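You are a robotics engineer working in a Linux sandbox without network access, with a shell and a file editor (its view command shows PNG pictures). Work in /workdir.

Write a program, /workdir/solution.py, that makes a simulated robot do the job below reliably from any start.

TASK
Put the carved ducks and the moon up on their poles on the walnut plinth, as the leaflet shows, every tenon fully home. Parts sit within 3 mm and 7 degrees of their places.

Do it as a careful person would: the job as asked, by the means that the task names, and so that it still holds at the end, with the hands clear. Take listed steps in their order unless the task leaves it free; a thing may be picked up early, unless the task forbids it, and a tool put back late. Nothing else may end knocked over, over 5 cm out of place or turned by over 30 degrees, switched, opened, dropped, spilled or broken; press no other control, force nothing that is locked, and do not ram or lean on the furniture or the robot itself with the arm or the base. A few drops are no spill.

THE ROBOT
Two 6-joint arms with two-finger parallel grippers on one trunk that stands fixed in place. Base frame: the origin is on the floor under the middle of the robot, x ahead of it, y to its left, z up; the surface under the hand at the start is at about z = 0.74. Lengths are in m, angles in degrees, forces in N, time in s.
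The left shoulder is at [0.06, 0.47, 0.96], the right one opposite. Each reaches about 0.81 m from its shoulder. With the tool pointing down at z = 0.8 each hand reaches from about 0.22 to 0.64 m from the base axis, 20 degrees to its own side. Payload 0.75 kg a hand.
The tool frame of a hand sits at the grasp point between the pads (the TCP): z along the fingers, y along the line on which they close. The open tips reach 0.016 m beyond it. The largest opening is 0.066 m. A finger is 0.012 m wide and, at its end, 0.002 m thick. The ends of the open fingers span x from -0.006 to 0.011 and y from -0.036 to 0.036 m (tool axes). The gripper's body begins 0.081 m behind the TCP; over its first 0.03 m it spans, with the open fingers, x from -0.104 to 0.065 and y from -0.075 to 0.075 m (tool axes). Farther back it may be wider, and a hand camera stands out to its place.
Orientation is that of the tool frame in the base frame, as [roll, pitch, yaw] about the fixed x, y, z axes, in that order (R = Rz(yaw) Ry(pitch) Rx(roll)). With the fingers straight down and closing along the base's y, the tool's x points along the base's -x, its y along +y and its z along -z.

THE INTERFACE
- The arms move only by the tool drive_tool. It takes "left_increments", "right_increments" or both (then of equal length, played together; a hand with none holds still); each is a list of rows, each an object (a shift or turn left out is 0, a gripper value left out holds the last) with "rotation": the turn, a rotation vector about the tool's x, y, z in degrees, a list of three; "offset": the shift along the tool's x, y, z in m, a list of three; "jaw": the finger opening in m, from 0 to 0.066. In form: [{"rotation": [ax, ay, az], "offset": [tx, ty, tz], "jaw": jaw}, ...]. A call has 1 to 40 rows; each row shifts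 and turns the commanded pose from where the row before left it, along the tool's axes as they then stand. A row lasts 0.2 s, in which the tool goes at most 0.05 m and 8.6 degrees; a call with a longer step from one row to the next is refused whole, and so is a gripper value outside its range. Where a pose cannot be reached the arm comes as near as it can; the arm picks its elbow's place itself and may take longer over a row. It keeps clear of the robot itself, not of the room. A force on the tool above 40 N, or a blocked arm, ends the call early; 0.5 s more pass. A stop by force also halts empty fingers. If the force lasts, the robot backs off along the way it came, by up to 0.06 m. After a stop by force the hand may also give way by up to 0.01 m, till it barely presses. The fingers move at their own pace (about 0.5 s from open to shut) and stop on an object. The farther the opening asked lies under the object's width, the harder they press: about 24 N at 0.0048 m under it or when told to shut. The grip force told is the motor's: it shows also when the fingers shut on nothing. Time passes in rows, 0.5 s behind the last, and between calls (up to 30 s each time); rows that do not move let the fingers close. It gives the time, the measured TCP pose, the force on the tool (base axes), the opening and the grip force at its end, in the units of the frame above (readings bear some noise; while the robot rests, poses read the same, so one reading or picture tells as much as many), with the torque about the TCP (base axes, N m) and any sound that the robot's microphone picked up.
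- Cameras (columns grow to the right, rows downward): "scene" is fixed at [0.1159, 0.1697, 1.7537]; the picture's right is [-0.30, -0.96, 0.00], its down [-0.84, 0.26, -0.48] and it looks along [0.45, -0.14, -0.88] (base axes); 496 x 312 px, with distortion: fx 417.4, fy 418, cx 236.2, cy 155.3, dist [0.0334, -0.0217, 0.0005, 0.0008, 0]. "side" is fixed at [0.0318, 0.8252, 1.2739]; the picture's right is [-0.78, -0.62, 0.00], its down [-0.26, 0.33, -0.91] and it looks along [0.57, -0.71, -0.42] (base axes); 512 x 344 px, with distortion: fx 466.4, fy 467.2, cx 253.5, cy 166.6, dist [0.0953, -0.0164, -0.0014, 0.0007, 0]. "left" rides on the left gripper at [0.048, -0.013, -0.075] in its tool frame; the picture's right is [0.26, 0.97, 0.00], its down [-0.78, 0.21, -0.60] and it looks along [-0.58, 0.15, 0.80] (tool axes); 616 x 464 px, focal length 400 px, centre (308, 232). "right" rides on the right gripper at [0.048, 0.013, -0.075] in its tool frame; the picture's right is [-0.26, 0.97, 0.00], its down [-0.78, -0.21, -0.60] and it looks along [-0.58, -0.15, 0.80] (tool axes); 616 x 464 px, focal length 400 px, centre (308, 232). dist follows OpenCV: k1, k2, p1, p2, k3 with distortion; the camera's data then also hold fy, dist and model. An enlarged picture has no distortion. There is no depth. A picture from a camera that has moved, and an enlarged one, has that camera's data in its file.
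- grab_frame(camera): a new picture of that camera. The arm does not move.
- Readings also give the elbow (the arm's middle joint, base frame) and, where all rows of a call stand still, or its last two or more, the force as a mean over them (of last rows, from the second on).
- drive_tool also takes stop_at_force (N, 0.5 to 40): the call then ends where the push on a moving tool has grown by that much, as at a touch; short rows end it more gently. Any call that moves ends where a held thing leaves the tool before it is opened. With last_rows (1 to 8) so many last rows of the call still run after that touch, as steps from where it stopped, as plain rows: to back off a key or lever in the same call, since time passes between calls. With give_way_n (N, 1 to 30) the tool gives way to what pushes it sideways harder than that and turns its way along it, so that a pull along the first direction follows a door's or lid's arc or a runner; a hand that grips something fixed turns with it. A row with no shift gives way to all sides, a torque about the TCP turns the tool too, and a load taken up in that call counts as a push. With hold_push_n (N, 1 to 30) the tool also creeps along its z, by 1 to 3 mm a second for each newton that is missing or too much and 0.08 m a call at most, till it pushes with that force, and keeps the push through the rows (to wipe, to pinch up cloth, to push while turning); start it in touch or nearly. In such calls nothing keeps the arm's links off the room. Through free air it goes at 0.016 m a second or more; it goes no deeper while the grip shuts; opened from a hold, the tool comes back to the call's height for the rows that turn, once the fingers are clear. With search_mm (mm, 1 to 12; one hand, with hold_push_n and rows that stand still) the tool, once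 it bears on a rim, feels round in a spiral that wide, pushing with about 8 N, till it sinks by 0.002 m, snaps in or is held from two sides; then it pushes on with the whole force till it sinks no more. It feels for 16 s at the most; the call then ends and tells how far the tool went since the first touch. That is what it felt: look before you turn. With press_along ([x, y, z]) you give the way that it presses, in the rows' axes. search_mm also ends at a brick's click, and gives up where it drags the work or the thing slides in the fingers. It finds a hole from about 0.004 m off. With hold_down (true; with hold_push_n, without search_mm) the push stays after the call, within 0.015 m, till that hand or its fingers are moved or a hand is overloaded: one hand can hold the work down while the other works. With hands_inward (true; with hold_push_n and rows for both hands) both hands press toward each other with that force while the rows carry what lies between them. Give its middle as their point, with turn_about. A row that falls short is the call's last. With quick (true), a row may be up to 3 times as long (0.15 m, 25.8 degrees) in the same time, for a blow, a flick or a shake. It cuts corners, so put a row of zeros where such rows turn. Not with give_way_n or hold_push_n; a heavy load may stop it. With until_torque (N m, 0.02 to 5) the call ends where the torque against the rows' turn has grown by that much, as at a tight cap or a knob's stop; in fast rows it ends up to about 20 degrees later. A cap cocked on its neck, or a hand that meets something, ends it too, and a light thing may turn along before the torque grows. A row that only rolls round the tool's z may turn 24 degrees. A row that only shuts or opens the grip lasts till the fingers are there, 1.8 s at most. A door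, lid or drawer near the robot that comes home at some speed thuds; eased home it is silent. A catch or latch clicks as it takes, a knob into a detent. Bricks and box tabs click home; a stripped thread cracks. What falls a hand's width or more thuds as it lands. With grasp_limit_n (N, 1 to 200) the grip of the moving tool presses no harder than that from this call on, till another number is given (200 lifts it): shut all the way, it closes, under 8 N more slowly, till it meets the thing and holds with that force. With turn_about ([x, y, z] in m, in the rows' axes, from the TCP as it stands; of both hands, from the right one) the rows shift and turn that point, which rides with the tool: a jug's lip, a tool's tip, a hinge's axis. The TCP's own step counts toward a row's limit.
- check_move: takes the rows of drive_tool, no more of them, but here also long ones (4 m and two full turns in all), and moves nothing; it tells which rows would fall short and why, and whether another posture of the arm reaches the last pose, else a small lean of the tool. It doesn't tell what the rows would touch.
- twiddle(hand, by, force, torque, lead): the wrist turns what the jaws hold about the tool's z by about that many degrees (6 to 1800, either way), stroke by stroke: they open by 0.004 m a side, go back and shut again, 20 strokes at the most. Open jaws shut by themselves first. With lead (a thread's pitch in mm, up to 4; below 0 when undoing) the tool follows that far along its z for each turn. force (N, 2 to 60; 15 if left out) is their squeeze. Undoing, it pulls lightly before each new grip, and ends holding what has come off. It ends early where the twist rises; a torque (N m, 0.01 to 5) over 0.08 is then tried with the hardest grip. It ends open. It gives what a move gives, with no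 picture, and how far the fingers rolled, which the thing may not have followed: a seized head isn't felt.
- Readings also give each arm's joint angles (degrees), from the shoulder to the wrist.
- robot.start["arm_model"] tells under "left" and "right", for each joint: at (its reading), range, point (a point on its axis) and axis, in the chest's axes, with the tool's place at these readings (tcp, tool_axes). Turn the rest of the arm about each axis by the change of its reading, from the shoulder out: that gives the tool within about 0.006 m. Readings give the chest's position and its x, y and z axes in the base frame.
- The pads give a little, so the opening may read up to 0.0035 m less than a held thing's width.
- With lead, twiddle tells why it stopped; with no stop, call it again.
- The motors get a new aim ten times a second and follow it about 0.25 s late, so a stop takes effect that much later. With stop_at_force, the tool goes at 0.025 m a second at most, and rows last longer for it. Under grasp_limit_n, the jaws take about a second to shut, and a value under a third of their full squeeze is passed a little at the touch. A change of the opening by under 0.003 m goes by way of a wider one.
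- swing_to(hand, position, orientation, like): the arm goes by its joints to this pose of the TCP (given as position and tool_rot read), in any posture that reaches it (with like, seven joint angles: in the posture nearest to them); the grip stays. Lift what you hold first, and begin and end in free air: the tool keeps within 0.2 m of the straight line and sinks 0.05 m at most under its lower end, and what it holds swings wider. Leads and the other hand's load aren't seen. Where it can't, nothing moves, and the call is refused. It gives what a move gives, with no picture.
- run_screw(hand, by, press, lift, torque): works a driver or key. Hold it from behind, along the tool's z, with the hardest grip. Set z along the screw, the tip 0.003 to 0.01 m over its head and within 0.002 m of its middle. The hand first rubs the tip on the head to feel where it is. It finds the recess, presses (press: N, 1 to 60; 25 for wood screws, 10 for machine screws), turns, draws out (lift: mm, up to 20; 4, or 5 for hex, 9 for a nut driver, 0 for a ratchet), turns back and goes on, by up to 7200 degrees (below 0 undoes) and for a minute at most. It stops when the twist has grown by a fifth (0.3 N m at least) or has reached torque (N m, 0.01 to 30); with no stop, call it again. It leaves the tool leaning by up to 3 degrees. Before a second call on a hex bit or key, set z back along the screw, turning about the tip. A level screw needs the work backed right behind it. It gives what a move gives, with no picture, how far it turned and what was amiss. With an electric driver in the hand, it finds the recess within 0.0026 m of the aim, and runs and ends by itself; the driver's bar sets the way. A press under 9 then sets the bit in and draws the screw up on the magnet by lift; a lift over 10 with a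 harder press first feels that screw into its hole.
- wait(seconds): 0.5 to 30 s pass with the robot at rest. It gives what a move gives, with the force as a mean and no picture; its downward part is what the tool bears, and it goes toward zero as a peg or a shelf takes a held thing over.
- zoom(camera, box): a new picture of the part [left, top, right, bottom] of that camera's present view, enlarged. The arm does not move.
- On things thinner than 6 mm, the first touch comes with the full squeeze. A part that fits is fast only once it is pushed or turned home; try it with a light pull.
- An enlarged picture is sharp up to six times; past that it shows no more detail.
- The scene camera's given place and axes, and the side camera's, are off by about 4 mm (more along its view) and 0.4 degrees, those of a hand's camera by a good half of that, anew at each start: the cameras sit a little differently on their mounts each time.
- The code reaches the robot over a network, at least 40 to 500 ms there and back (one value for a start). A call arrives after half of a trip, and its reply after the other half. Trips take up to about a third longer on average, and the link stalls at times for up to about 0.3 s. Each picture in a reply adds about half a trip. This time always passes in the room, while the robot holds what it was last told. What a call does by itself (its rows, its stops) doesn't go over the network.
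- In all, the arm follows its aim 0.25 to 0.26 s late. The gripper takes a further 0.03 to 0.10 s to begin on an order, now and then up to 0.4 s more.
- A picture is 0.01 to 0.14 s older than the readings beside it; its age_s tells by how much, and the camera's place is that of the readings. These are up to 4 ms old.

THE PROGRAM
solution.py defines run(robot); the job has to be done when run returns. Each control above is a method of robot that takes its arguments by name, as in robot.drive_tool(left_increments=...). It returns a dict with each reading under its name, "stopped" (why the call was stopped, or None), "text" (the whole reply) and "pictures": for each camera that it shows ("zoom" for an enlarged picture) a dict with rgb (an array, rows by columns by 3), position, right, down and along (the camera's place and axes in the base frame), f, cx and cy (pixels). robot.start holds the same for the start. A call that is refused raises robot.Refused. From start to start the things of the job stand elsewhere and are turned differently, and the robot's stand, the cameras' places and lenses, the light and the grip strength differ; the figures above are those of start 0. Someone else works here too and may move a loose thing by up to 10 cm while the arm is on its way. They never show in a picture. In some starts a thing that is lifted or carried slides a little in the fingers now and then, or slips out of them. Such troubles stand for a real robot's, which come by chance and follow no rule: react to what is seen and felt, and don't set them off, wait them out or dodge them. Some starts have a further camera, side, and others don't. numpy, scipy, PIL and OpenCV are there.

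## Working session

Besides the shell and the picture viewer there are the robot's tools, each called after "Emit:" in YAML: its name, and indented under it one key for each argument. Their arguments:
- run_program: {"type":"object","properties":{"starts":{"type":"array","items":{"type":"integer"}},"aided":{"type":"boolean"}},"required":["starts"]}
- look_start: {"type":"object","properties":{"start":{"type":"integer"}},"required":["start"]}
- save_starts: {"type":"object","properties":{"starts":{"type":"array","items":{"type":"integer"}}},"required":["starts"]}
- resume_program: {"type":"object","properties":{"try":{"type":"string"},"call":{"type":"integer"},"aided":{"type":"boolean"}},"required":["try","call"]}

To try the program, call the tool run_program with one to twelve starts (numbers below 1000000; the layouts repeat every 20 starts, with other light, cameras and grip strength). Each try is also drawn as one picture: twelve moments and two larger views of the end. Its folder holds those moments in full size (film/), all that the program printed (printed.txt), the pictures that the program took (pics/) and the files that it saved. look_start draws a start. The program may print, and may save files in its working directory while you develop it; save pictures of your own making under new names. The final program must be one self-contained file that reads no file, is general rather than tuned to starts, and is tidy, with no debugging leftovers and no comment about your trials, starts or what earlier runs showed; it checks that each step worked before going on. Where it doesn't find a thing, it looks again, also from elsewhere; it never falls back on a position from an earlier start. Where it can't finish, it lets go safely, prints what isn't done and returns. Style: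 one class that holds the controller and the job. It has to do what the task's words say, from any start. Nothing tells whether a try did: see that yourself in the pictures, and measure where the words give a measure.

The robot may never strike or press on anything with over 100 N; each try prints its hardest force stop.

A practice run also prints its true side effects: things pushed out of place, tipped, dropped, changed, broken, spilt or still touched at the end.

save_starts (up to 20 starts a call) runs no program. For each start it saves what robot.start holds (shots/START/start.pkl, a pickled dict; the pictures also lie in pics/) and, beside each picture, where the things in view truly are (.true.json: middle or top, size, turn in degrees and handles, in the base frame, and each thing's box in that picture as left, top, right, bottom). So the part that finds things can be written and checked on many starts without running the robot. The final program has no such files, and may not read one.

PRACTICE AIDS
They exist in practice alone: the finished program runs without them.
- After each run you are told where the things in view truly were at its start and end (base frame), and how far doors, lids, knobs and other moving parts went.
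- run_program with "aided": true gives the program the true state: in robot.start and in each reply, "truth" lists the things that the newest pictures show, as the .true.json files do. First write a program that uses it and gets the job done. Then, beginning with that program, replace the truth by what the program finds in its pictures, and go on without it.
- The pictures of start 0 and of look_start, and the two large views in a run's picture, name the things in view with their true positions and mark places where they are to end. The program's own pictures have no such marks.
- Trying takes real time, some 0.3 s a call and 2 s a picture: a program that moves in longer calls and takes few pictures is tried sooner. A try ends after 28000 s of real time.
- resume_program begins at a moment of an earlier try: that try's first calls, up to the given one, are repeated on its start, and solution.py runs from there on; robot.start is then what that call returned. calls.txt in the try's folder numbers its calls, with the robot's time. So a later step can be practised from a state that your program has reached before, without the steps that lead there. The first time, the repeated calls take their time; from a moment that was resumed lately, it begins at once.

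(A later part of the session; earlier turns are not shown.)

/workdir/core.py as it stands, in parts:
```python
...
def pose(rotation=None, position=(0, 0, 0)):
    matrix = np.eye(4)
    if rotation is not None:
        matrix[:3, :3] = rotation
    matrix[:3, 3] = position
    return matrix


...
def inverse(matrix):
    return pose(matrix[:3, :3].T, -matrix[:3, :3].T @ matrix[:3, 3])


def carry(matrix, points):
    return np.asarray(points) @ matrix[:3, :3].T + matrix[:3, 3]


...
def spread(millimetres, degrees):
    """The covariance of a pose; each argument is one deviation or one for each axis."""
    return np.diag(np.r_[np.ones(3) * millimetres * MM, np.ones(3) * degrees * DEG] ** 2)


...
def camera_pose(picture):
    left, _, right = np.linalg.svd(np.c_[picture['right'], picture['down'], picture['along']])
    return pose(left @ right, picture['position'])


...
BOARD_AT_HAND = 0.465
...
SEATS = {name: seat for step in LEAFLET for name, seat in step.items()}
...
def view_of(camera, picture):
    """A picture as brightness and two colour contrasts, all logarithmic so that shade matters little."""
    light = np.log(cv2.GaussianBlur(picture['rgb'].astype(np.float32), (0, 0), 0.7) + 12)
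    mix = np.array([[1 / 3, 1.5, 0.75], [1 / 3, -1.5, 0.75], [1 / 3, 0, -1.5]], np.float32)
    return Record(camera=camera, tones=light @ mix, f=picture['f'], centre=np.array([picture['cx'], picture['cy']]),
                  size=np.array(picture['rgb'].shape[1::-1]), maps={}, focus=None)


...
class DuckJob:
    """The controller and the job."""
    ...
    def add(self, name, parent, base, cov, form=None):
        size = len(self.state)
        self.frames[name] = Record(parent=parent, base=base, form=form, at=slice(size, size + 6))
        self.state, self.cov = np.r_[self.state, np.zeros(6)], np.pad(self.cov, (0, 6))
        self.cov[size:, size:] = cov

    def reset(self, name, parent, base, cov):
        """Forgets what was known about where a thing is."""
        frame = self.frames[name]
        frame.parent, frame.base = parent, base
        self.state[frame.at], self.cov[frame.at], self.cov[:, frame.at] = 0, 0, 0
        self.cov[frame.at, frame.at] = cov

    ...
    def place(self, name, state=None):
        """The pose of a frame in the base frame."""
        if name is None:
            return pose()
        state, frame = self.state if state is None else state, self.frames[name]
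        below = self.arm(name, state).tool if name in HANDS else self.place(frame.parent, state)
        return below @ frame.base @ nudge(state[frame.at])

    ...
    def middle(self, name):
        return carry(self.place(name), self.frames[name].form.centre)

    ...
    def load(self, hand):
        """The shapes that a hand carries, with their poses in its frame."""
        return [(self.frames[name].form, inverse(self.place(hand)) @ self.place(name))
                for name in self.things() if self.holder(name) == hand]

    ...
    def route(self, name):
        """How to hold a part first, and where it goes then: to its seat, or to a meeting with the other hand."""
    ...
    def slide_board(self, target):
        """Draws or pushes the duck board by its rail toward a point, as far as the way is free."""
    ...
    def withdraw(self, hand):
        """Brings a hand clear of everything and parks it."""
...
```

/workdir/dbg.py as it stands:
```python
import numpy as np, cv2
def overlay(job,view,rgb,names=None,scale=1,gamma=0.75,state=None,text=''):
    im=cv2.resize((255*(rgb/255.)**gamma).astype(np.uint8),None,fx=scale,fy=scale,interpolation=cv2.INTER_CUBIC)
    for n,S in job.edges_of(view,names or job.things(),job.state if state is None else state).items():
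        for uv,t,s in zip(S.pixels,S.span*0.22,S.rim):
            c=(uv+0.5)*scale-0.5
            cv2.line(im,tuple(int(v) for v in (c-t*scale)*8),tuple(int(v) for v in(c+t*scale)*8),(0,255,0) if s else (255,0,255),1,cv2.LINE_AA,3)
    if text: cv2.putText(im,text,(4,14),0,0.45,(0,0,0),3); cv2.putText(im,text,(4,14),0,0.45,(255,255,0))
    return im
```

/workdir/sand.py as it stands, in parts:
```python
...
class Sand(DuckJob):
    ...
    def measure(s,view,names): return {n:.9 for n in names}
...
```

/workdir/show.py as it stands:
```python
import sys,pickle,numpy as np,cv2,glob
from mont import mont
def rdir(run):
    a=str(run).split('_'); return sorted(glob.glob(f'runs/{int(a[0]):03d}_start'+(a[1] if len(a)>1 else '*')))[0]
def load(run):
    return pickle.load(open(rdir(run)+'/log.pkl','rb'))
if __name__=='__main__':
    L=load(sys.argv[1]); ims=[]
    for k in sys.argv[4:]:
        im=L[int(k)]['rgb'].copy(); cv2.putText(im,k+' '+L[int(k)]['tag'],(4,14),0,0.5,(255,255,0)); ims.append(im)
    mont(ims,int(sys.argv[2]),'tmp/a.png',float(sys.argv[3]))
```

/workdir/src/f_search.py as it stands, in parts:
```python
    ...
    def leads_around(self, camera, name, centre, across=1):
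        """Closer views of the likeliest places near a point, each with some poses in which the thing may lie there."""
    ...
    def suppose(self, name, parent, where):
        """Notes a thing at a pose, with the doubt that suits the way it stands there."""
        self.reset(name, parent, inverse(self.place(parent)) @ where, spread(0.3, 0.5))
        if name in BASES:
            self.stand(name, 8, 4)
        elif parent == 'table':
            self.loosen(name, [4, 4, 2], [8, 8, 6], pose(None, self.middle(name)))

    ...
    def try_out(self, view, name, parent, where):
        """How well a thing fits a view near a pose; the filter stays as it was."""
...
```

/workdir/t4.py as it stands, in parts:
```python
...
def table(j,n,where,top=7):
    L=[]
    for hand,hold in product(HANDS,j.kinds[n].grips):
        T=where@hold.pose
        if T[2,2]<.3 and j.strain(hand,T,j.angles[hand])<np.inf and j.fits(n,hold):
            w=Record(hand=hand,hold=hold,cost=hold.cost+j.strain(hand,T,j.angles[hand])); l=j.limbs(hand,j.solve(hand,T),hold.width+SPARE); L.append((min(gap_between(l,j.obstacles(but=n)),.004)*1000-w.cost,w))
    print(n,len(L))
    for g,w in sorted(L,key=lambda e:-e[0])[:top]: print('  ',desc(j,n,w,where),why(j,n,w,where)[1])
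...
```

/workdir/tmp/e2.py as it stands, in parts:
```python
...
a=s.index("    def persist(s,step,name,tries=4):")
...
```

```bash
cd /workdir; cat mont.py | head -20; python3 mont.py tmp/a.png 3 1 runs/032_start101/film/10_617s.png runs/032_start101/pics/{584,585,578,579,591}_zoom.png; sed -n '/^def clutter_shapes/,/^def /p;/^def trunk_shape/,/^def /p' core.py; sed -n '/^def grip(/,$p' src/b_tkinds.py | head -130
```

```text
import sys, numpy as np
from PIL import Image, ImageDraw
def mont(files, cols, out, scale=1.0, label=True):
    ims=[Image.open(f).convert('RGB') if isinstance(f,str) else Image.fromarray(f) for f in files]
    ims=[im.resize((int(im.width*scale),int(im.height*scale)),Image.LANCZOS) for im in ims]
    w=max(i.width for i in ims);h=max(i.height for i in ims)
    rows=(len(ims)+cols-1)//cols
    M=Image.new('RGB',(w*cols,h*rows))
    for k,im in enumerate(ims):
        if label and isinstance(files[k],str):
            ImageDraw.Draw(im).text((2,2),'/'.join(files[k].split('/')[-3:]),fill=(255,255,0))
        M.paste(im,((k%cols)*w,(k//cols)*h))
    M.save(out)
if __name__=='__main__':
    mont(sys.argv[4:],int(sys.argv[2]),sys.argv[1],float(sys.argv[3]))
def clutter_shapes():
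    """The room that is left to other things: beside the board, beside the rack and behind the plinth."""
    return {'board': shape([np.r_[box((112, 320), (-100, 150), (0, 25)), box((160, 280), (0, 130), [145])]], step=15),
            'rack': shape([box((-330, -135), (-160, 100), (0, 55))], step=15),
            'plinth': shape([np.r_[box((-380, 120), (160, 350), [0]), box((-380, 120), (260, 350), [280])]], step=25)}


def pole_shape(length):
def trunk_shape():
    """The room that the arms leave to the robot's own body."""
    stand = np.r_[box((-150, 192), (-720, 720), (700, 860)), box((-150, 130), (-720, 720), [1000])]
    return shape([stand, box((-150, 110), (-200, 200), (700, 1700))], step=200)


def wrist_shape(hand):
def grip(point, rotation, width, cost, depth=6):
    """The tool's pose in a part's frame, with the middle of the pads on a point of the part."""
    return Record(pose=pose(rotation, (np.array(point) - rotation @ [3.5, 0, depth]) * MM), width=width * MM,
                  point=point, cost=cost, fits=None)


def touches():
    """The poses in which the shut fingers rest on the origin with the lowest part of their tips."""
    tips, found = box((-1.2, 8.55), (-2, 2), [16]) * MM, []
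    for heading, tilt, roll in product(range(-120, 121, 15), range(0, 76, 15), range(0, 360, 90)):
        rotation = attitude(heading, tilt, 0, roll)
        corners = tips @ rotation.T
        lowest = corners[corners[:, 2] < corners[:, 2].min() + 0.1 * MM].mean(0)
        found.append(Record(pose=pose(rotation, -lowest), width=-SPARE, point=None, cost=tilt / 60, fits=True))
    return found


def backed(tool, distance=BACK_OFF):
    return shifted(tool, -tool[:3, 2] * distance)


def cheapest(ways):
    return sorted((way for way in ways if way.cost < np.inf), key=lambda way: way.cost)


def about_x(degrees):
    return turn([degrees * DEG, 0, 0])


def lying(form, rotation):
    """The pose in which a shape, turned so, touches the table under the base frame's origin."""
    middle, lowest = rotation @ form.centre, (form.corners @ rotation[2]).min()
    return pose(rotation, [-middle[0], -middle[1], TABLE_HEIGHT - lowest])


def part_kind(form, grips, twins, joint):
    """A part with its grips, its symmetries, the length of its joint and the turns in which it may lie."""
    faces, downs = ConvexHull(form.corners).equations, []
    heights = -faces[:, :3] @ form.middle.mean(0) - faces[:, 3]
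    for face in faces[np.argsort(heights)[:np.sum(heights < 1.3 * heights.min())], :3]:
        if all(face @ twin[:3, :3] @ down < 0.88 for down, twin in product(downs, twins)):
            downs.append(face)
    return Record(form=form, grips=grips, twins=twins, joint=joint * MM,
                  rests=[Rotation.align_vectors([-UP], [down])[0].as_matrix() for down in downs])


def pole_kind(length):
    grips = [grip((0, 0, z), attitude(heading, tilt), *((19, 0.6) if heading % 90 else (16, 0)))
             for z, heading, tilt in product(np.linspace(10, length - 10, length // 18 + 1), range(0, 360, 45), TILTS)]
    grips += [grip((0, 0, length * share), attitude(heading, tilt), 19 if heading % 90 else 16, 1.5, 12)
              for share, heading, tilt in product((0.3, 0.5, 0.7), range(0, 360, 45), TILTS)]
    twins = [spot(yaw=yaw) @ flip for yaw in range(0, 360, 90)
             for flip in (pose(), pose(about_x(180), UP * length * MM))]
    return part_kind(pole_shape(length), grips, twins, POLE_TENON)


def moon_kind():
    grips = [grip((0, 0, 23), attitude(heading, tilt), 17.6, cost, depth)
             for heading, tilt, (depth, cost) in product((0, 180), TILTS, ((8, 0.2), (16, 0.5), (24, 1.5)))]
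    grips += [grip((0, 0, 23.2), turn([0, across * DEG, 0]) @ attitude(heading, tilt), 51, 2, 11)
              for across, heading, tilt in product((-50, -25, 0, 25, 50), (90, 270), TILTS)]
    return part_kind(moon_shape(), grips, [pose(), spot(yaw=180)], POLE_TENON)


def body_kind():
    grips = [grip((x, 0, z), about_x(90) @ attitude(heading, tilt), 28, cost, 10)
             for (x, z, cost), heading, tilt in product(((-11.5, 13.7, 2.5), (26, 15.4, 0.8)), (0, 180), TILTS)]
    grips += [grip((x, 0, 14), attitude(heading, tilt), 31, abs(x - 10) / 25, 8)
              for x, heading, tilt in product((-3, 3, 10, 17, 22), (0, 180), TILTS)]
    grips += [grip((9, 0, 14), about_x(lean) @ attitude(heading, tilt), 33, 2.5, 9)
              for lean, heading, tilt in product((-67, -45, -23, 23, 45, 67), (0, 180), TILTS)]
    return part_kind(body_shape(), grips, [pose()], POLE_TENON)


def head_kind():
    grips = [grip((-3, 0, z), attitude(heading, tilt), 13, cost, depth)
             for (z, cost, depth), heading, tilt
             in product(((18, 0, 8), (24, 0, 8), (22, 1.5, 12.5)), range(0, 360, 45), TILTS)]
    grips += [grip((-1, 0, 39.5), attitude(heading, tilt), 15, 0.5, 9) for heading, tilt in product((0, 180), TILTS)]
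    grips += [grip((0, 0, -8), attitude(heading, tilt), 8, 1.5, 12.5)
              for heading, tilt in product(range(0, 360, 90), TILTS)]
    return part_kind(head_shape(), grips, [pose()], HEAD_TENON)


def board_kind():
    grips = [grip((50, end * 107, 19), attitude(heading, tilt), 32, 0, 10)
             for end, heading, tilt in product((-1, 1), (90, 270), TILTS)]
    return Record(form=board_shape(), grips=grips)


def on_plinth(hole):
    return 'plinth', spot(*HOLES[hole], PLINTH_TOP)


def on_pole(pole, yaw, mortise=BODY_MORTISE):
    return pole, spot(z=POLE_LENGTHS[pole], yaw=yaw) @ spot(-mortise)


BASES = {'plinth': plinth_shape, 'board': board_shape, 'rack': rack_shape}
WOODS = {'black': (-0.55, -0.25, -0.35), 'walnut': (-0.25, 0.05, -0.05), 'cherry': (0.1, 0.4, 0.55),
         'pale': (0.7, -0.2, -0.15)}
LEAFLET = [
    {'middle pole': on_plinth('back right'), 'longest pole': on_plinth('back middle'),
     'long pole': on_plinth('back left')},
    {'pale body': on_pole('middle pole', 180), 'moon': on_pole('longest pole', 0, 0),
     'walnut body': on_pole('long pole', 0)},
    {'short pole': on_plinth('front right'), 'shortest pole': on_plinth('front left')},
    {'black body': on_pole('short pole', 180), 'cherry body': on_pole('shortest pole', 0)},
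    {f'{wood} head': (f'{wood} body', spot(*NECK_SEAT)) for wood in reversed(WOODS)}]
SEATS = {name: seat for step in LEAFLET for name, seat in step.items()}
```

View /workdir/tmp/a.png

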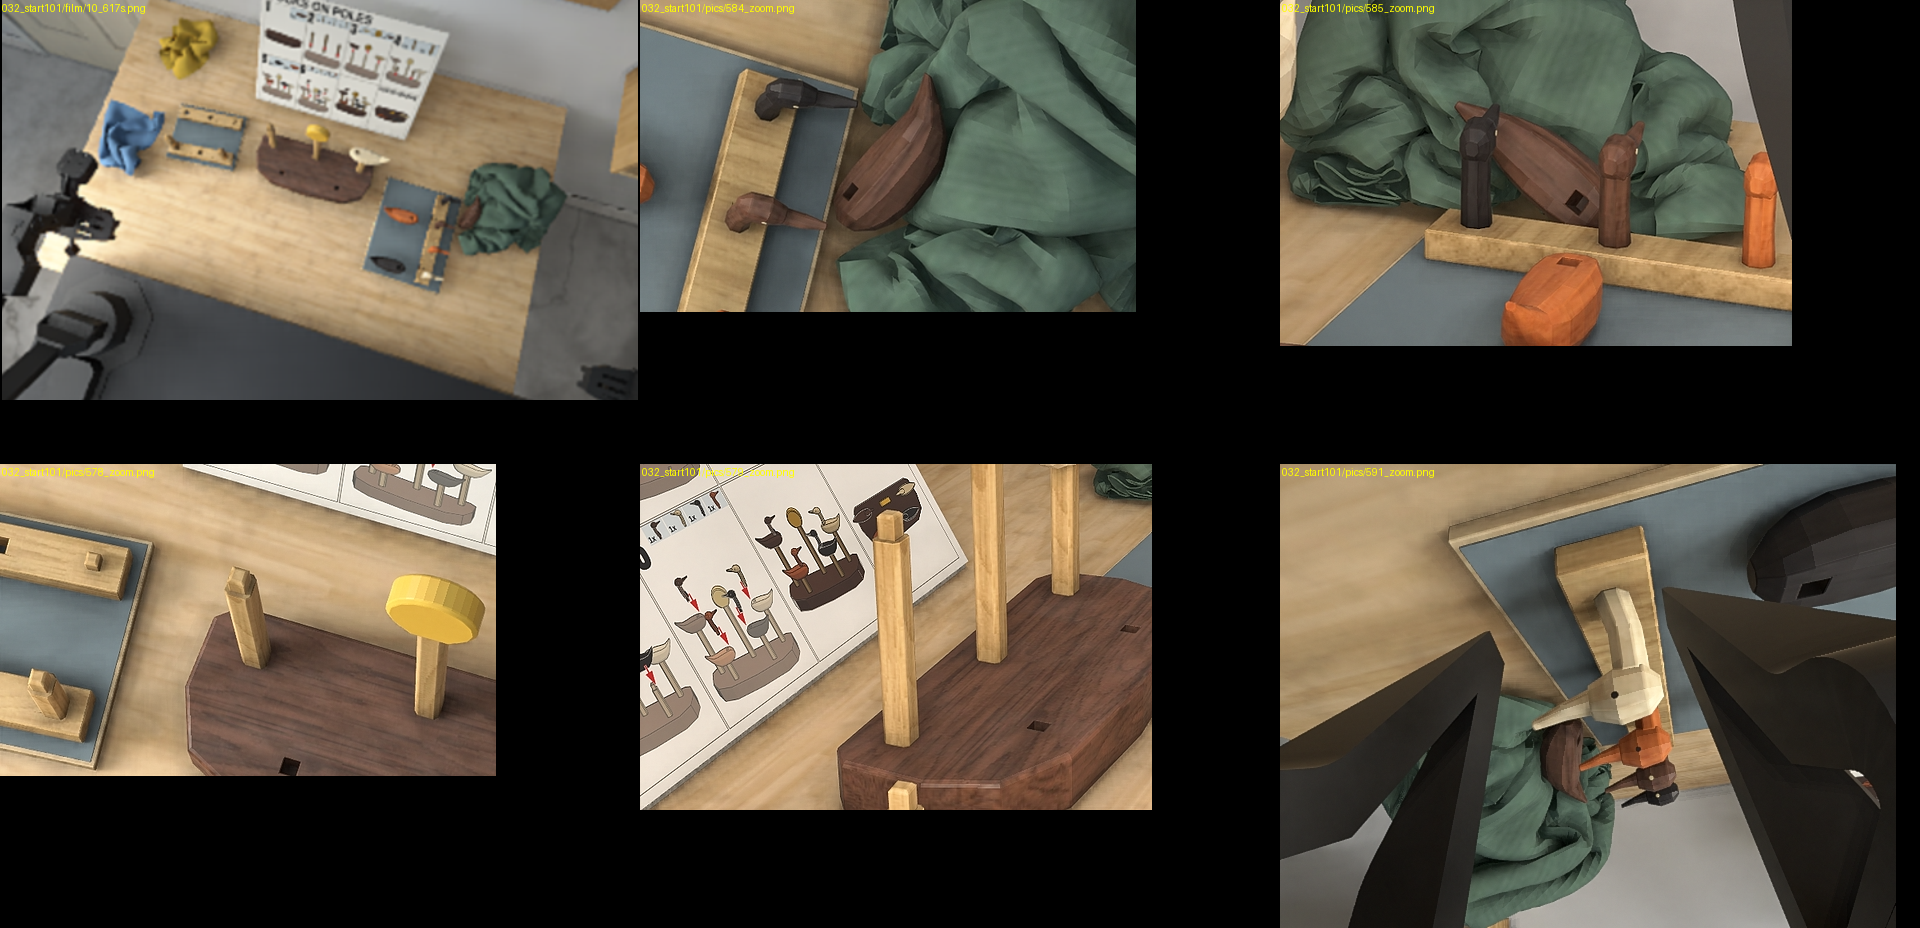

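```bash
cd /workdir; cat rs.py | head -40; cat runs/032_start101/pics/584_zoom.json | head -c 900; echo; sed -n '/^def view_of/,/^def /p;/^def camera_pose/,/^def /p' core.py; grep -n "^[A-Z_, ]* = " core.py | sed -n 1,60p
```

```text
"restore a filter snapshot offline"
import pickle,ov
from lab import *
from show import rdir
import __main__
class Refused(Exception): pass
__main__.Refused=Refused
class Off(DuckJob):
    tw=Lab.tw; sd=Lab.sd
_J={}
def restore(run,k,which='after'):
    d=ov.snap(run,k); S=d[which]
    if not _J: _J[0]=Off(Record(Refused=Refused,start=pickle.load(open('/workdir/shots/0/start.pkl','rb')))); _J[1]={n:f.form for n,f in _J[0].frames.items()}
    j=copy.copy(_J[0]); forms=_J[1]; j.slots={}; j.tones={}
    j.frames={n:Record(parent=p,base=b,at=at,form=forms.get(n)) for n,(p,b,at) in S['frames'].items()}
    j.state,j.cov,j.reply,j.angles,j.aim=S['state'].copy(),S['cov'].copy(),S['reply'],S['angles'],S['aim']
    return j,view(run,k)
def view(run,k):
    d=ov.snap(run,k); v=view_of(d['camera'],d['pic']); v.pic=d['pic']; return v
def rect(j,v,n,z,xs,ys,s=10):
    X,Y=np.meshgrid(np.arange(*xs,1/s),np.arange(*ys,1/s)); P=np.stack([X,Y,X*0+z],-1)*MM
    uv=project(v,carry(inverse(j.place(v.camera+' camera'))@j.place(n),P)).astype(np.float32)
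    return cv2.remap(v.pic['rgb'],uv,None,cv2.INTER_CUBIC)
def ckpt(run,tag,cls=None):
    from glob import glob
    n,d,extra=pickle.load(open(sorted(glob(f'{rdir(run)}/ck/{tag}*.pkl'))[0],'rb')); cls=cls or Off; s=cls.__new__(cls); vars(s).update(d); s.views=[]; s.kinds=KINDS(); s.leeway=0; s.strays=getattr(s,'strays',set())
    for m,k in s.kinds.items(): s.frames[m].form=k.form
    return s
def why(j,n,hand,hold,where):
    names=['table','trunk']+['fB','fR','fP'][:len(j.fences)]+[m for m in j.things() if m!=n]; ob=j.obstacles(but=n); T=where@hold.pose; res=[]
    for sn,st in(('at',T),('back',backed(T)),('up',shifted(T,UP*LOW_LIFT))):
        for ln,l in zip(('fing','knu','wrist','link'),j.limbs(hand,j.solve(hand,st),hold.width+SPARE)):
            for nm,o in zip(names,ob): res.append((gap_between([l],[o])*1000,sn,ln,nm))
    res.sort(); seen=set(); out=[]
    for g,sn,ln,nm in res:
        if (ln,nm) not in seen and g<8: seen.add((ln,nm)); out.append(f'{ln}/{nm}/{sn}:{g:.0f}')
    return min(r[0] for r in res),' '.join(out[:3])
def table(j,n,where,top=7):
    L=[]; c=[0,0]
    for hand,hold in product(HANDS,j.kinds[n].grips):
{"position": [0.2584, 0.051, 1.8241], "right": [0.2914, -0.9566, 0.0], "down": [-0.9351, -0.2848, -0.2109], "along": [0.2017, 0.0614, -0.9775], "f": 1981.8, "cx": -518.8, "cy": 91.6, "age_s": 0.037}
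def camera_pose(picture):
    left, _, right = np.linalg.svd(np.c_[picture['right'], picture['down'], picture['along']])
    return pose(left @ right, picture['position'])


# ---------------------------------------------------------------- shapes (drawn in millimetres)

def shape(solids, outlines=(), step=3.0, crease=35):
def view_of(camera, picture):
    """A picture as brightness and two colour contrasts, all logarithmic so that shade matters little."""
    light = np.log(cv2.GaussianBlur(picture['rgb'].astype(np.float32), (0, 0), 0.7) + 12)
    mix = np.array([[1 / 3, 1.5, 0.75], [1 / 3, -1.5, 0.75], [1 / 3, 0, -1.5]], np.float32)
    return Record(camera=camera, tones=light @ mix, f=picture['f'], centre=np.array([picture['cx'], picture['cy']]),
                  size=np.array(picture['rgb'].shape[1::-1]), maps={}, focus=None)


def project(view, points):
18:MM = 0.001
19:DEG = np.pi / 180
20:UP = np.array([0.0, 0.0, 1.0])
21:TABLE_HEIGHT = 0.74
99:HANDS = {'left': -1, 'right': 1}
100:OTHER = {'left': 'right', 'right': 'left'}
101:UPPER_ARM, ELBOW_BEND, FOREARM, HAND_LENGTH = np.hypot(0.3, 0.06), np.arctan2(0.06, 0.3), 0.3, 0.2
102:JOINT_RANGE = np.array([[-175, 175], [-104, 70], [2, 178], [-175, 175], [-105, 126], [-175, 175]]) * DEG
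103:OPEN = 0.066
244:PLINTH_TOP, RACK_TOP, RAIL_TOP, MAT_TOP = 37, 25, 23, 9
245:POLE_TENON, HEAD_TENON = 14, 12
246:HOLES = {'back left': (-115, 35), 'back middle': (0, 35), 'back right': (115, 35),
248:POLE_LENGTHS = {'shortest pole': 45, 'short pole': 70, 'middle pole': 95, 'long pole': 120, 'longest pole': 145}
249:RACK_SLOTS = list(product((-65, 0, 65), (-50, 50)))
250:BOARD_ROWS = (-96, -32, 32, 96)
251:BODY_MORTISE, MOON_CENTRE = 8.6, 23.25
252:NECK_SEAT = (28.8, 0, 28.1)
354:TILTS = range(-180, 180, 15)
355:PAD = np.array([0.0035, 0, 0.009])
356:SPARE = 0.012
357:BACK_OFF = 0.035
358:LIFT, LOW_LIFT = 0.032, 0.012
359:BOARD_AT_HAND = 0.465
360:OPEN_GROUND = np.array([0.37, 0.14, TABLE_HEIGHT])
361:OPEN_SPOTS = ((350, 30), (360, 80), (360, 150), (360, 220))
462:BASES = {'plinth': plinth_shape, 'board': board_shape, 'rack': rack_shape}
463:WOODS = {'black': (-0.55, -0.25, -0.35), 'walnut': (-0.25, 0.05, -0.05), 'cherry': (0.1, 0.4, 0.55),
465:LEAFLET = [
473:SEATS = {name: seat for step in LEAFLET for name, seat in step.items()}
575:JOINT_PLAY = np.array([0.3, 0.4, 0.5, 0.7, 0.7, 0.7]) * DEG
576:FRICTION = np.array([0.3, 0.7, 0.35, 0.2, 0.15, 0.05]) * DEG
577:SAG = np.array([0, -0.3, -0.15, 0, 0, 0]) * DEG
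578:SEEN, FAIR, SURE, CLEAR, PLAIN = 0.45, 0.52, 0.64, 0.72, 0.8
579:AWAY = 9.0
```

```bash
cd /workdir; sed -n 78,151p src/a_geometry.py; sed -n '/^def gap_between/,/^def /p' core.py
```

```text
def unit(vectors):
    return vectors / (np.linalg.norm(vectors, axis=-1, keepdims=True) + 1e-12)


def line(start, end, step=0.02, swing=5 * DEG):
    """The poses along the straight way from start (left out) to end."""
    shift, rotation = end[:3, 3] - start[:3, 3], turn_of(inverse(start) @ end)
    count = int(np.ceil(max(np.linalg.norm(shift) / step, np.linalg.norm(rotation) / swing, 1e-6)))
    return [pose(start[:3, :3] @ turn(rotation * share), start[:3, 3] + shift * share)
            for share in np.arange(1, count + 1) / count]


def attitude(heading, tilt, lean=0, roll=0):
    """Fingers tilted from straight down toward a heading, with the camera on their underside."""
    return (turn(UP * heading * DEG) @ turn([0, np.pi - tilt * DEG, 0])
            @ turn([lean * DEG, 0, 0]) @ turn(UP * roll * DEG))


# ---------------------------------------------------------------- the arms

HANDS = {'left': -1, 'right': 1}
OTHER = {'left': 'right', 'right': 'left'}
UPPER_ARM, ELBOW_BEND, FOREARM, HAND_LENGTH = np.hypot(0.3, 0.06), np.arctan2(0.06, 0.3), 0.3, 0.2
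JOINT_RANGE = np.array([[-175, 175], [-104, 70], [2, 178], [-175, 175], [-105, 126], [-175, 175]]) * DEG
OPEN = 0.066


def shoulder_of(hand):
    return np.array([0.06, -0.47 * HANDS[hand], 0.96])


def arm_links(hand, joints):
    """The poses of upper arm, forearm and tool, and the joints' axes as twists."""
    side, pitch = HANDS[hand], np.array([0.0, 1.0, 0.0])
    waist = turn(UP * side * joints[0])
    upper = pose(waist @ turn(pitch * (joints[1] + ELBOW_BEND)), shoulder_of(hand))
    fore = pose(waist @ turn(pitch * (joints[1] + joints[2])) @ turn(UP * side * joints[3]),
                carry(upper, UP * UPPER_ARM))
    wrist = carry(fore, UP * FOREARM)
    rotation = fore[:3, :3] @ turn(pitch * joints[4]) @ turn(UP * side * joints[5])
    axes = np.array([UP * side, waist[:, 1], waist[:, 1], fore[:3, 2] * side, fore[:3, 1], rotation[:, 2] * side])
    points = np.array([upper[:3, 3], upper[:3, 3], fore[:3, 3], wrist, wrist, wrist])
    return Record(upper=upper, fore=fore, tool=pose(rotation, wrist + rotation[:, 2] * HAND_LENGTH),
                  axes=np.c_[np.cross(points, axes), axes].T)


def posture(hand, tool):
    """The joint angles that bring the hand to this pose with the wrist bent the usual way, or None."""
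    side, wrist = HANDS[hand], carry(tool, -UP * HAND_LENGTH) - shoulder_of(hand)
    cosine = (wrist @ wrist - UPPER_ARM ** 2 - FOREARM ** 2) / (2 * UPPER_ARM * FOREARM)
    if abs(cosine) >= 1:
        return None
    heading, bend = np.arctan2(wrist[1], wrist[0]), np.arccos(cosine)
    rise = (np.arctan2(np.hypot(wrist[0], wrist[1]), wrist[2])
            - np.arctan2(FOREARM * np.sin(bend), UPPER_ARM + FOREARM * cosine))
    rest = (turn(UP * heading) @ turn([0, rise + bend, 0])).T @ tool[:3, :3]
    joints = np.array([side * heading, rise - ELBOW_BEND, bend + ELBOW_BEND, side * np.arctan2(rest[1, 2], rest[0, 2]),
                       np.arccos(np.clip(rest[2, 2], -1, 1)), side * np.arctan2(rest[2, 1], -rest[2, 0])])
    return joints if np.all((joints > JOINT_RANGE[:, 0]) & (joints < JOINT_RANGE[:, 1])) else None


def ease_of(joints):
    """About in degrees, how far an arm is from being stretched out, from its stops and from a straight wrist."""
    stops = np.minimum(joints - JOINT_RANGE[:, 0], JOINT_RANGE[:, 1] - joints) / DEG
    return min(*(stops - [8, 2, 8, 8, 8, 8]) * [1, 2, 1, 1, 1, 1], (joints[2] - ELBOW_BEND) / DEG - 14,
               joints[4] / DEG - 14)


def camera_pose(picture):
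    left, _, right = np.linalg.svd(np.c_[picture['right'], picture['down'], picture['along']])
    return pose(left @ right, picture['position'])


def gap_between(ones, others, most=0.03):
    """The free room between two lists of shapes with their poses, counted up to the given length."""
    middles = [np.array([carry(where, form.centre) for form, where in side]) for side in (ones, others)]
    apart = (np.linalg.norm(middles[0][:, None] - middles[1], axis=2) - [form.radius for form, _ in others]).T
    for k, i in zip(*np.nonzero(apart - [form.radius for form, _ in ones] < most)):
        into = inverse(others[k][1]) @ ones[i][1]
        for a, b, into in ((ones[i][0], others[k][0], into), (others[k][0], ones[i][0], inverse(into))):
            centres = carry(into, a.centres)
            near = [planes for planes in b.planes if (depth_to(planes, centres) - a.radii).min() < most]
            if not near:
                break
            points = carry(into, a.points)
            most = min(most, *(depth_to(planes, points).min() for planes in near))
    return most


def prism(outline, *heights):
```

```bash
cd /workdir; sed -n 40,60p rs.py; cat > t61.py <<'E'
from sand import *
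import json,rs
from PIL import Image
from dbg import overlay
def pic(run,k):
    d=json.load(open(f'runs/{run}/pics/{k}_zoom.json')); d['rgb']=np.array(Image.open(f'runs/{run}/pics/{k}_zoom.png').convert('RGB')); return d
def scene101():
    j=Sand(1)
    for n in ('middle pole','longest pole','long pole','pale body','moon'): j.reset(n,*SEATS[n],spread(0,0))
    j.slide_board(np.r_[BOARD_AT_HAND,j.place('board')[1:3,3]]); j.withdraw('right'); j.withdraw('left')
    return j
if __name__=='__main__':
    j=scene101(); print(j.place('board')[:3,3]); n='walnut body'
    P={'scene':pic('032_start101',584),'side':pic('032_start101',585)}
    for c,p in P.items():
        if c+' camera' not in j.frames: j.add(c+' camera',None,pose(),spread(0,0))
        j.reset(c+' camera',None,camera_pose(p),spread([3,3,6],.35))
    V={c:view_of(c,p) for c,p in P.items()}
    j.measure=lambda v,names: DuckJob.measure(j,v,names); j.picture=lambda c,*a,**k: V[c]
    res=[]
    for v,parent,places in j.leads_around('scene',n,np.array([.56,-.282,.76])):
        for w in places:
            f=j.try_out(v,n,parent,w); res.append(f); print(round(f.merit,2),round(f.score,1),carry(f.where,j.frames[n].form.centre)*1000,f.where[:3,0],f.where[:3,2])
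        break
    b=max(res,key=lambda f:f.score); j.suppose(n,'table',b.where); print(j.measure(V['scene'],[n]),j.measure(V['side'],[n]),j.middle(n)*1000)
    pickle.dump(j.place(n),open('tmp/b101.pkl','wb'))
    cv2.imwrite('tmp/a.png',np.hstack([overlay(j,V[c],P[c]['rgb'],text=c)[:312] for c in V])[...,::-1])
E
time python3 t61.py
```

```text
    for hand,hold in product(HANDS,j.kinds[n].grips):
        T=where@hold.pose
        if T[2,2]<.3 and j.strain(hand,T,j.angles[hand],LOW_LIFT)<np.inf:
            c[0]+=1
            if j.fits(n,hold): c[1]+=1; l=j.limbs(hand,j.solve(hand,T),hold.width+SPARE); L.append((min(gap_between(l,j.obstacles(but=n)),.004)*1000-hold.cost,hand,hold))
    print(n,c)
    for g,hand,hold in sorted(L,key=lambda e:-e[0])[:top]: print('  ',hand,np.array(hold.point),(where@hold.pose)[:3,2],why(j,n,hand,hold,where)[1])
[ 0.47 -0.16  0.74]
0.52 0.0 [ 579.32 -303.85  754.45] [0.97 0.24 0.05] [-0.2   0.89 -0.4 ]
0.46 -2.9 [ 573.03 -303.98  754.27] [-0.94  0.34 -0.06] [ 0.33  0.87 -0.36]
0.56 1.8 [ 571.63 -300.04  754.82] [ 0.98 -0.11  0.17] [ 0.18  0.08 -0.98]
0.53 0.6 [ 574.98 -305.76  753.71] [-0.95  0.18 -0.25] [ 0.28  0.17 -0.95]
0.38 -5.0 [ 569.12 -332.86  782.37] [0.19 0.14 0.97] [ 0.03 -0.99  0.14]
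0.38 -5.4 [ 573.94 -334.15  778.  ] [0.37 0.26 0.89] [ 0.17 -0.96  0.21]
0.43 -4.0 [ 570.19 -299.89  764.86] [ 0.91 -0.22 -0.35] [ 0.04  0.89 -0.46]
0.39 -5.2 [ 572.97 -338.88  772.38] [ 0.82 -0.05 -0.58] [ 0.09 -0.97  0.21]
{'walnut body': np.float64(0.5561406115351069)} {'walnut body': np.float64(0.3878754426483562)} [ 573.79 -296.5   755.49]
real	0m9.988s
user	0m13.318s
sys	0m0.151s
```

View /workdir/tmp/a.png

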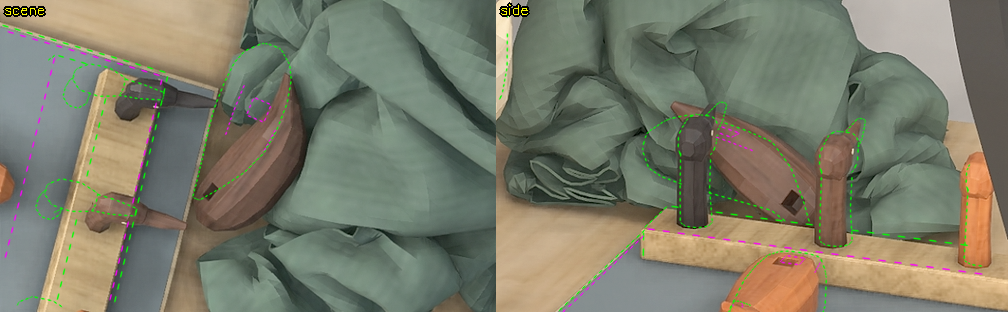

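```bash
cd /workdir; sed -i 's/^    res=\[\]/    res=[]; j.tones[n]=np.median(V["scene"].tones[150:190,235:275].reshape(-1,3),0); j.loosen("board",[10,10,0],[0,0,3]); j.study(V["scene"]); j.study(V["side"]); print(j.place("board")[:3,3])/; s/pickle.dump(j.place(n),/pickle.dump((j.place(n),j.place("board")),/' t61.py; time python3 t61.py
```

```text
[ 0.47 -0.16  0.74]
[ 0.47 -0.16  0.74]
0.68 8.0 [ 564.45 -288.78  756.89] [-0.89  0.34 -0.31] [ 0.46  0.61 -0.64]
0.72 9.6 [ 563.09 -288.35  755.8 ] [-0.91  0.36 -0.2 ] [ 0.34  0.37 -0.86]
0.67 7.6 [ 563.02 -288.64  753.45] [-0.91  0.39 -0.12] [ 0.16  0.07 -0.98]
0.57 2.3 [ 556.65 -287.8   758.42] [-0.8   0.6   0.05] [ 0.55  0.76 -0.33]
0.73 10.9 [ 555.96 -279.1   780.38] [-0.78  0.23 -0.59] [ 0.59  0.59 -0.55]
0.75 11.5 [ 563.75 -288.21  757.33] [-0.88  0.31 -0.37] [ 0.48  0.57 -0.66]
0.82 14.1 [ 562.28 -286.53  759.1 ] [-0.89  0.3  -0.35] [0.17 0.92 0.36]
0.88 17.0 [ 560.73 -284.47  765.89] [-0.86  0.3  -0.42] [0.14 0.92 0.36]
{'walnut body': np.float64(0.8784265583265795)} {'walnut body': np.float64(0.8328023696655245)} [ 560.15 -283.98  768.52]
real	0m8.405s
user	0m11.696s
sys	0m0.127s
```

View /workdir/tmp/a.png

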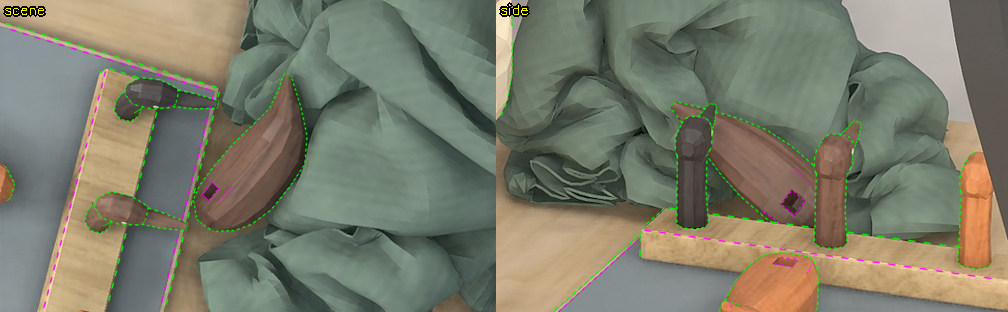

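```bash
cd /workdir; cat > t62.py <<'E'
from t61 import *
j=scene101(); n='walnut body'; B,D=pickle.load(open('tmp/b101.pkl','rb')); j.suppose(n,'table',j.place('board')@inverse(D)@B)
for j.leeway in (0,.04,.07,.2):
    print('leeway',j.leeway); rs.table(j,n,j.place(n),5)
j.leeway=0; t=time.time(); r=j.route(n); print(r and (r.cost,r.start.hold.point),j.leeway,time.time()-t)
E
python3 t62.py
```

```text
leeway 0
walnut body [82, 62]
   right [ 9  0 14] [1.   0.06 0.07] fing/fB/up:-31 knu/fB/up:-27 knu/table/back:-25
   right [ 9  0 14] [1.   0.06 0.07] fing/fB/up:-29 knu/fB/up:-29 wrist/table/back:-25
   right [ 9  0 14] [ 0.31 -0.8  -0.51] fing/fB/at:-27 wrist/walnut head/at:-15 knu/black head/up:-12
   right [ 9  0 14] [ 0.31 -0.8  -0.51] fing/fB/at:-27 wrist/walnut head/at:-11 knu/black head/up:-11
   right [ 9  0 14] [ 0.5  -0.79 -0.34] fing/fB/at:-27 wrist/table/at:-25 wrist/board/at:-21
leeway 0.04
walnut body [82, 62]
   right [ 9  0 14] [ 0.31 -0.8  -0.51] fing/fB/at:-12 wrist/walnut head/at:-11 knu/black head/up:-11
   right [ 9  0 14] [ 0.31 -0.8  -0.51] wrist/walnut head/at:-15 fing/fB/at:-12 knu/black head/up:-12
   right [ 9  0 14] [ 0.5  -0.79 -0.34] wrist/walnut head/at:-17 wrist/cherry body/back:-13 fing/fB/at:-12
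   right [ 9  0 14] [ 0.63 -0.2  -0.75] fing/fB/at:-22 wrist/cherry head/at:-14 knu/walnut head/at:-8
   right [ 9  0 14] [ 0.63 -0.2  -0.75] fing/fB/at:-22 knu/walnut head/at:-5 wrist/cherry head/back:-3
leeway 0.07
walnut body [82, 62]
   right [26.   0.  15.4] [ 0.71  0.17 -0.68] fing/fB/at:-12 knu/walnut head/at:-3 fing/walnut head/up:-3
   right [ 9  0 14] [ 0.63 -0.2  -0.75] fing/fB/at:-10 knu/walnut head/at:-5 wrist/cherry head/back:-3
   right [ 9  0 14] [ 0.42 -0.13 -0.9 ] fing/fB/at:-11 fing/black head/at:0 knu/walnut head/at:4
   right [ 9  0 14] [ 0.42 -0.13 -0.9 ] fing/fB/at:-11 fing/black head/at:2 wrist/cherry head/at:3
   right [ 9  0 14] [ 0.19 -0.05 -0.98] fing/fB/at:-11 fing/black head/at:-4 knu/black head/at:6
leeway 0.2
walnut body [82, 62]
   right [26.   0.  15.4] [ 0.01  0.36 -0.93] fing/table/at:2 fing/board/at:8
   right [-11.5   0.   13.7] [-0.24  0.37 -0.89] 
   right [-11.5   0.   13.7] [ 0.01  0.36 -0.93] 
   right [-11.5   0.   13.7] [ 0.27  0.31 -0.91] 
   right [-11.5   0.   13.7] [ 0.71  0.17 -0.68] 
None 0 0.5300290584564209
```

```bash
cd /workdir; cat > t63.py <<'E'
import sys,json,glob,numpy as np
for run in sys.argv[1:]:
    calls=[l.split() for l in open(f'runs/{run}/calls.txt') if l[0].isdigit()]
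    Z=[c for c in calls if c[3]=='zoom']; F=sorted(glob.glob(f'runs/{run}/pics/*_zoom.json'),key=lambda f:int(f.split('/')[-1].split('_')[0]))
    print(run,len(Z),len(F)); kinds=''
    for f in F:
        p=json.load(open(f))['position']; kinds+='S' if p[2]>1.5 else 's' if abs(p[1])>.65 or p[0]>.9 else 'h'
    import re
    for m in re.finditer(r'(Ss?){5,}',kinds):
        a,b=m.span(); print('  ',a,b,[f.split('/')[-1].split('_')[0] for f in F[max(a-5,0):a+1]],'..',[f.split('/')[-1].split('_')[0] for f in F[b-2:b+1]],[(z[0],z[1]) for z in Z[max(a-2,0):a+1]] if len(Z)==len(F) else '')
E
python3 t63.py 032_start{94,96,97,101}
```

```text
032_start94 368 368
   2 15 ['001', '003', '006'] .. ['030', '031', '036'] [('1', '0.7'), ('3', '4.5'), ('5', '7.8')]
   114 126 ['440', '441', '447', '448', '454', '455'] .. ['472', '473', '478'] [('403', '560.4'), ('408', '574.2'), ('409', '575.6')]
   304 316 ['1126', '1127', '1141', '1142', '1148', '1149'] .. ['1166', '1167', '1172'] [('1079', '1500.1'), ('1085', '1515.8'), ('1086', '1516.6')]
032_start96 390 390
   2 15 ['001', '003', '006'] .. ['028', '029', '035'] [('1', '0.7'), ('3', '4.4'), ('5', '7.2')]
   156 172 ['584', '585', '591', '595', '608', '612'] .. ['634', '635', '636'] [('545', '734.1'), ('558', '752.5'), ('562', '762.5')]
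   305 317 ['1114', '1115', '1121', '1122', '1127', '1128'] .. ['1145', '1146', '1151'] [('1060', '1394.2'), ('1065', '1406.7'), ('1066', '1407.4')]
032_start97 311 311
   2 15 ['001', '003', '006'] .. ['031', '032', '037'] [('1', '0.9'), ('3', '5.4'), ('5', '9.3')]
   69 85 ['257', '258', '263', '267', '280', '285'] .. ['308', '309', '310'] [('229', '371.2'), ('241', '393.0'), ('245', '407.0')]
032_start101 206 206
   2 15 ['001', '003', '006'] .. ['031', '032', '037'] [('1', '0.7'), ('3', '4.7'), ('5', '7.3')]
   105 121 ['400', '401', '406', '410', '423', '428'] .. ['448', '449', '450'] [('368', '501.9'), ('381', '520.5'), ('385', '531.5')]
   123 202 ['447', '448', '449', '450', '451', '452'] .. ['584', '585', '591'] [('407', '544.9'), ('408', '545.2'), ('409', '545.5')]
```

```bash
cd /workdir; python3 mont.py tmp/a.png 3 0.8 runs/032_start96/pics/{595,608,635}_zoom.png runs/032_start97/pics/{267,280,309}_zoom.png runs/032_start101/pics/{410,423,449}_zoom.png; sed -n 557,563p runs/032_start96/calls.txt | tr '\n' ';'; echo; sed -n 240,246p runs/032_start97/calls.txt| tr '\n' ';'; echo; sed -n 380,386p runs/032_start101/calls.txt| tr '\n' ';'
```

```text
557 752.5 s drive_tool;558 752.5 s zoom;559 757.6 s drive_tool;560 758.8 s drive_tool;561 762.4 s drive_tool;562 762.5 s zoom;563 763.4 s drive_tool;
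240 392.6 s drive_tool;241 393.0 s zoom;242 398.7 s drive_tool;243 402.6 s drive_tool;244 406.5 s drive_tool;245 407.0 s zoom;246 408.5 s drive_tool;
380 520.4 s drive_tool;381 520.5 s zoom;382 524.2 s drive_tool;383 527.7 s drive_tool;384 531.5 s drive_tool;385 531.5 s zoom;386 532.6 s drive_tool;
```

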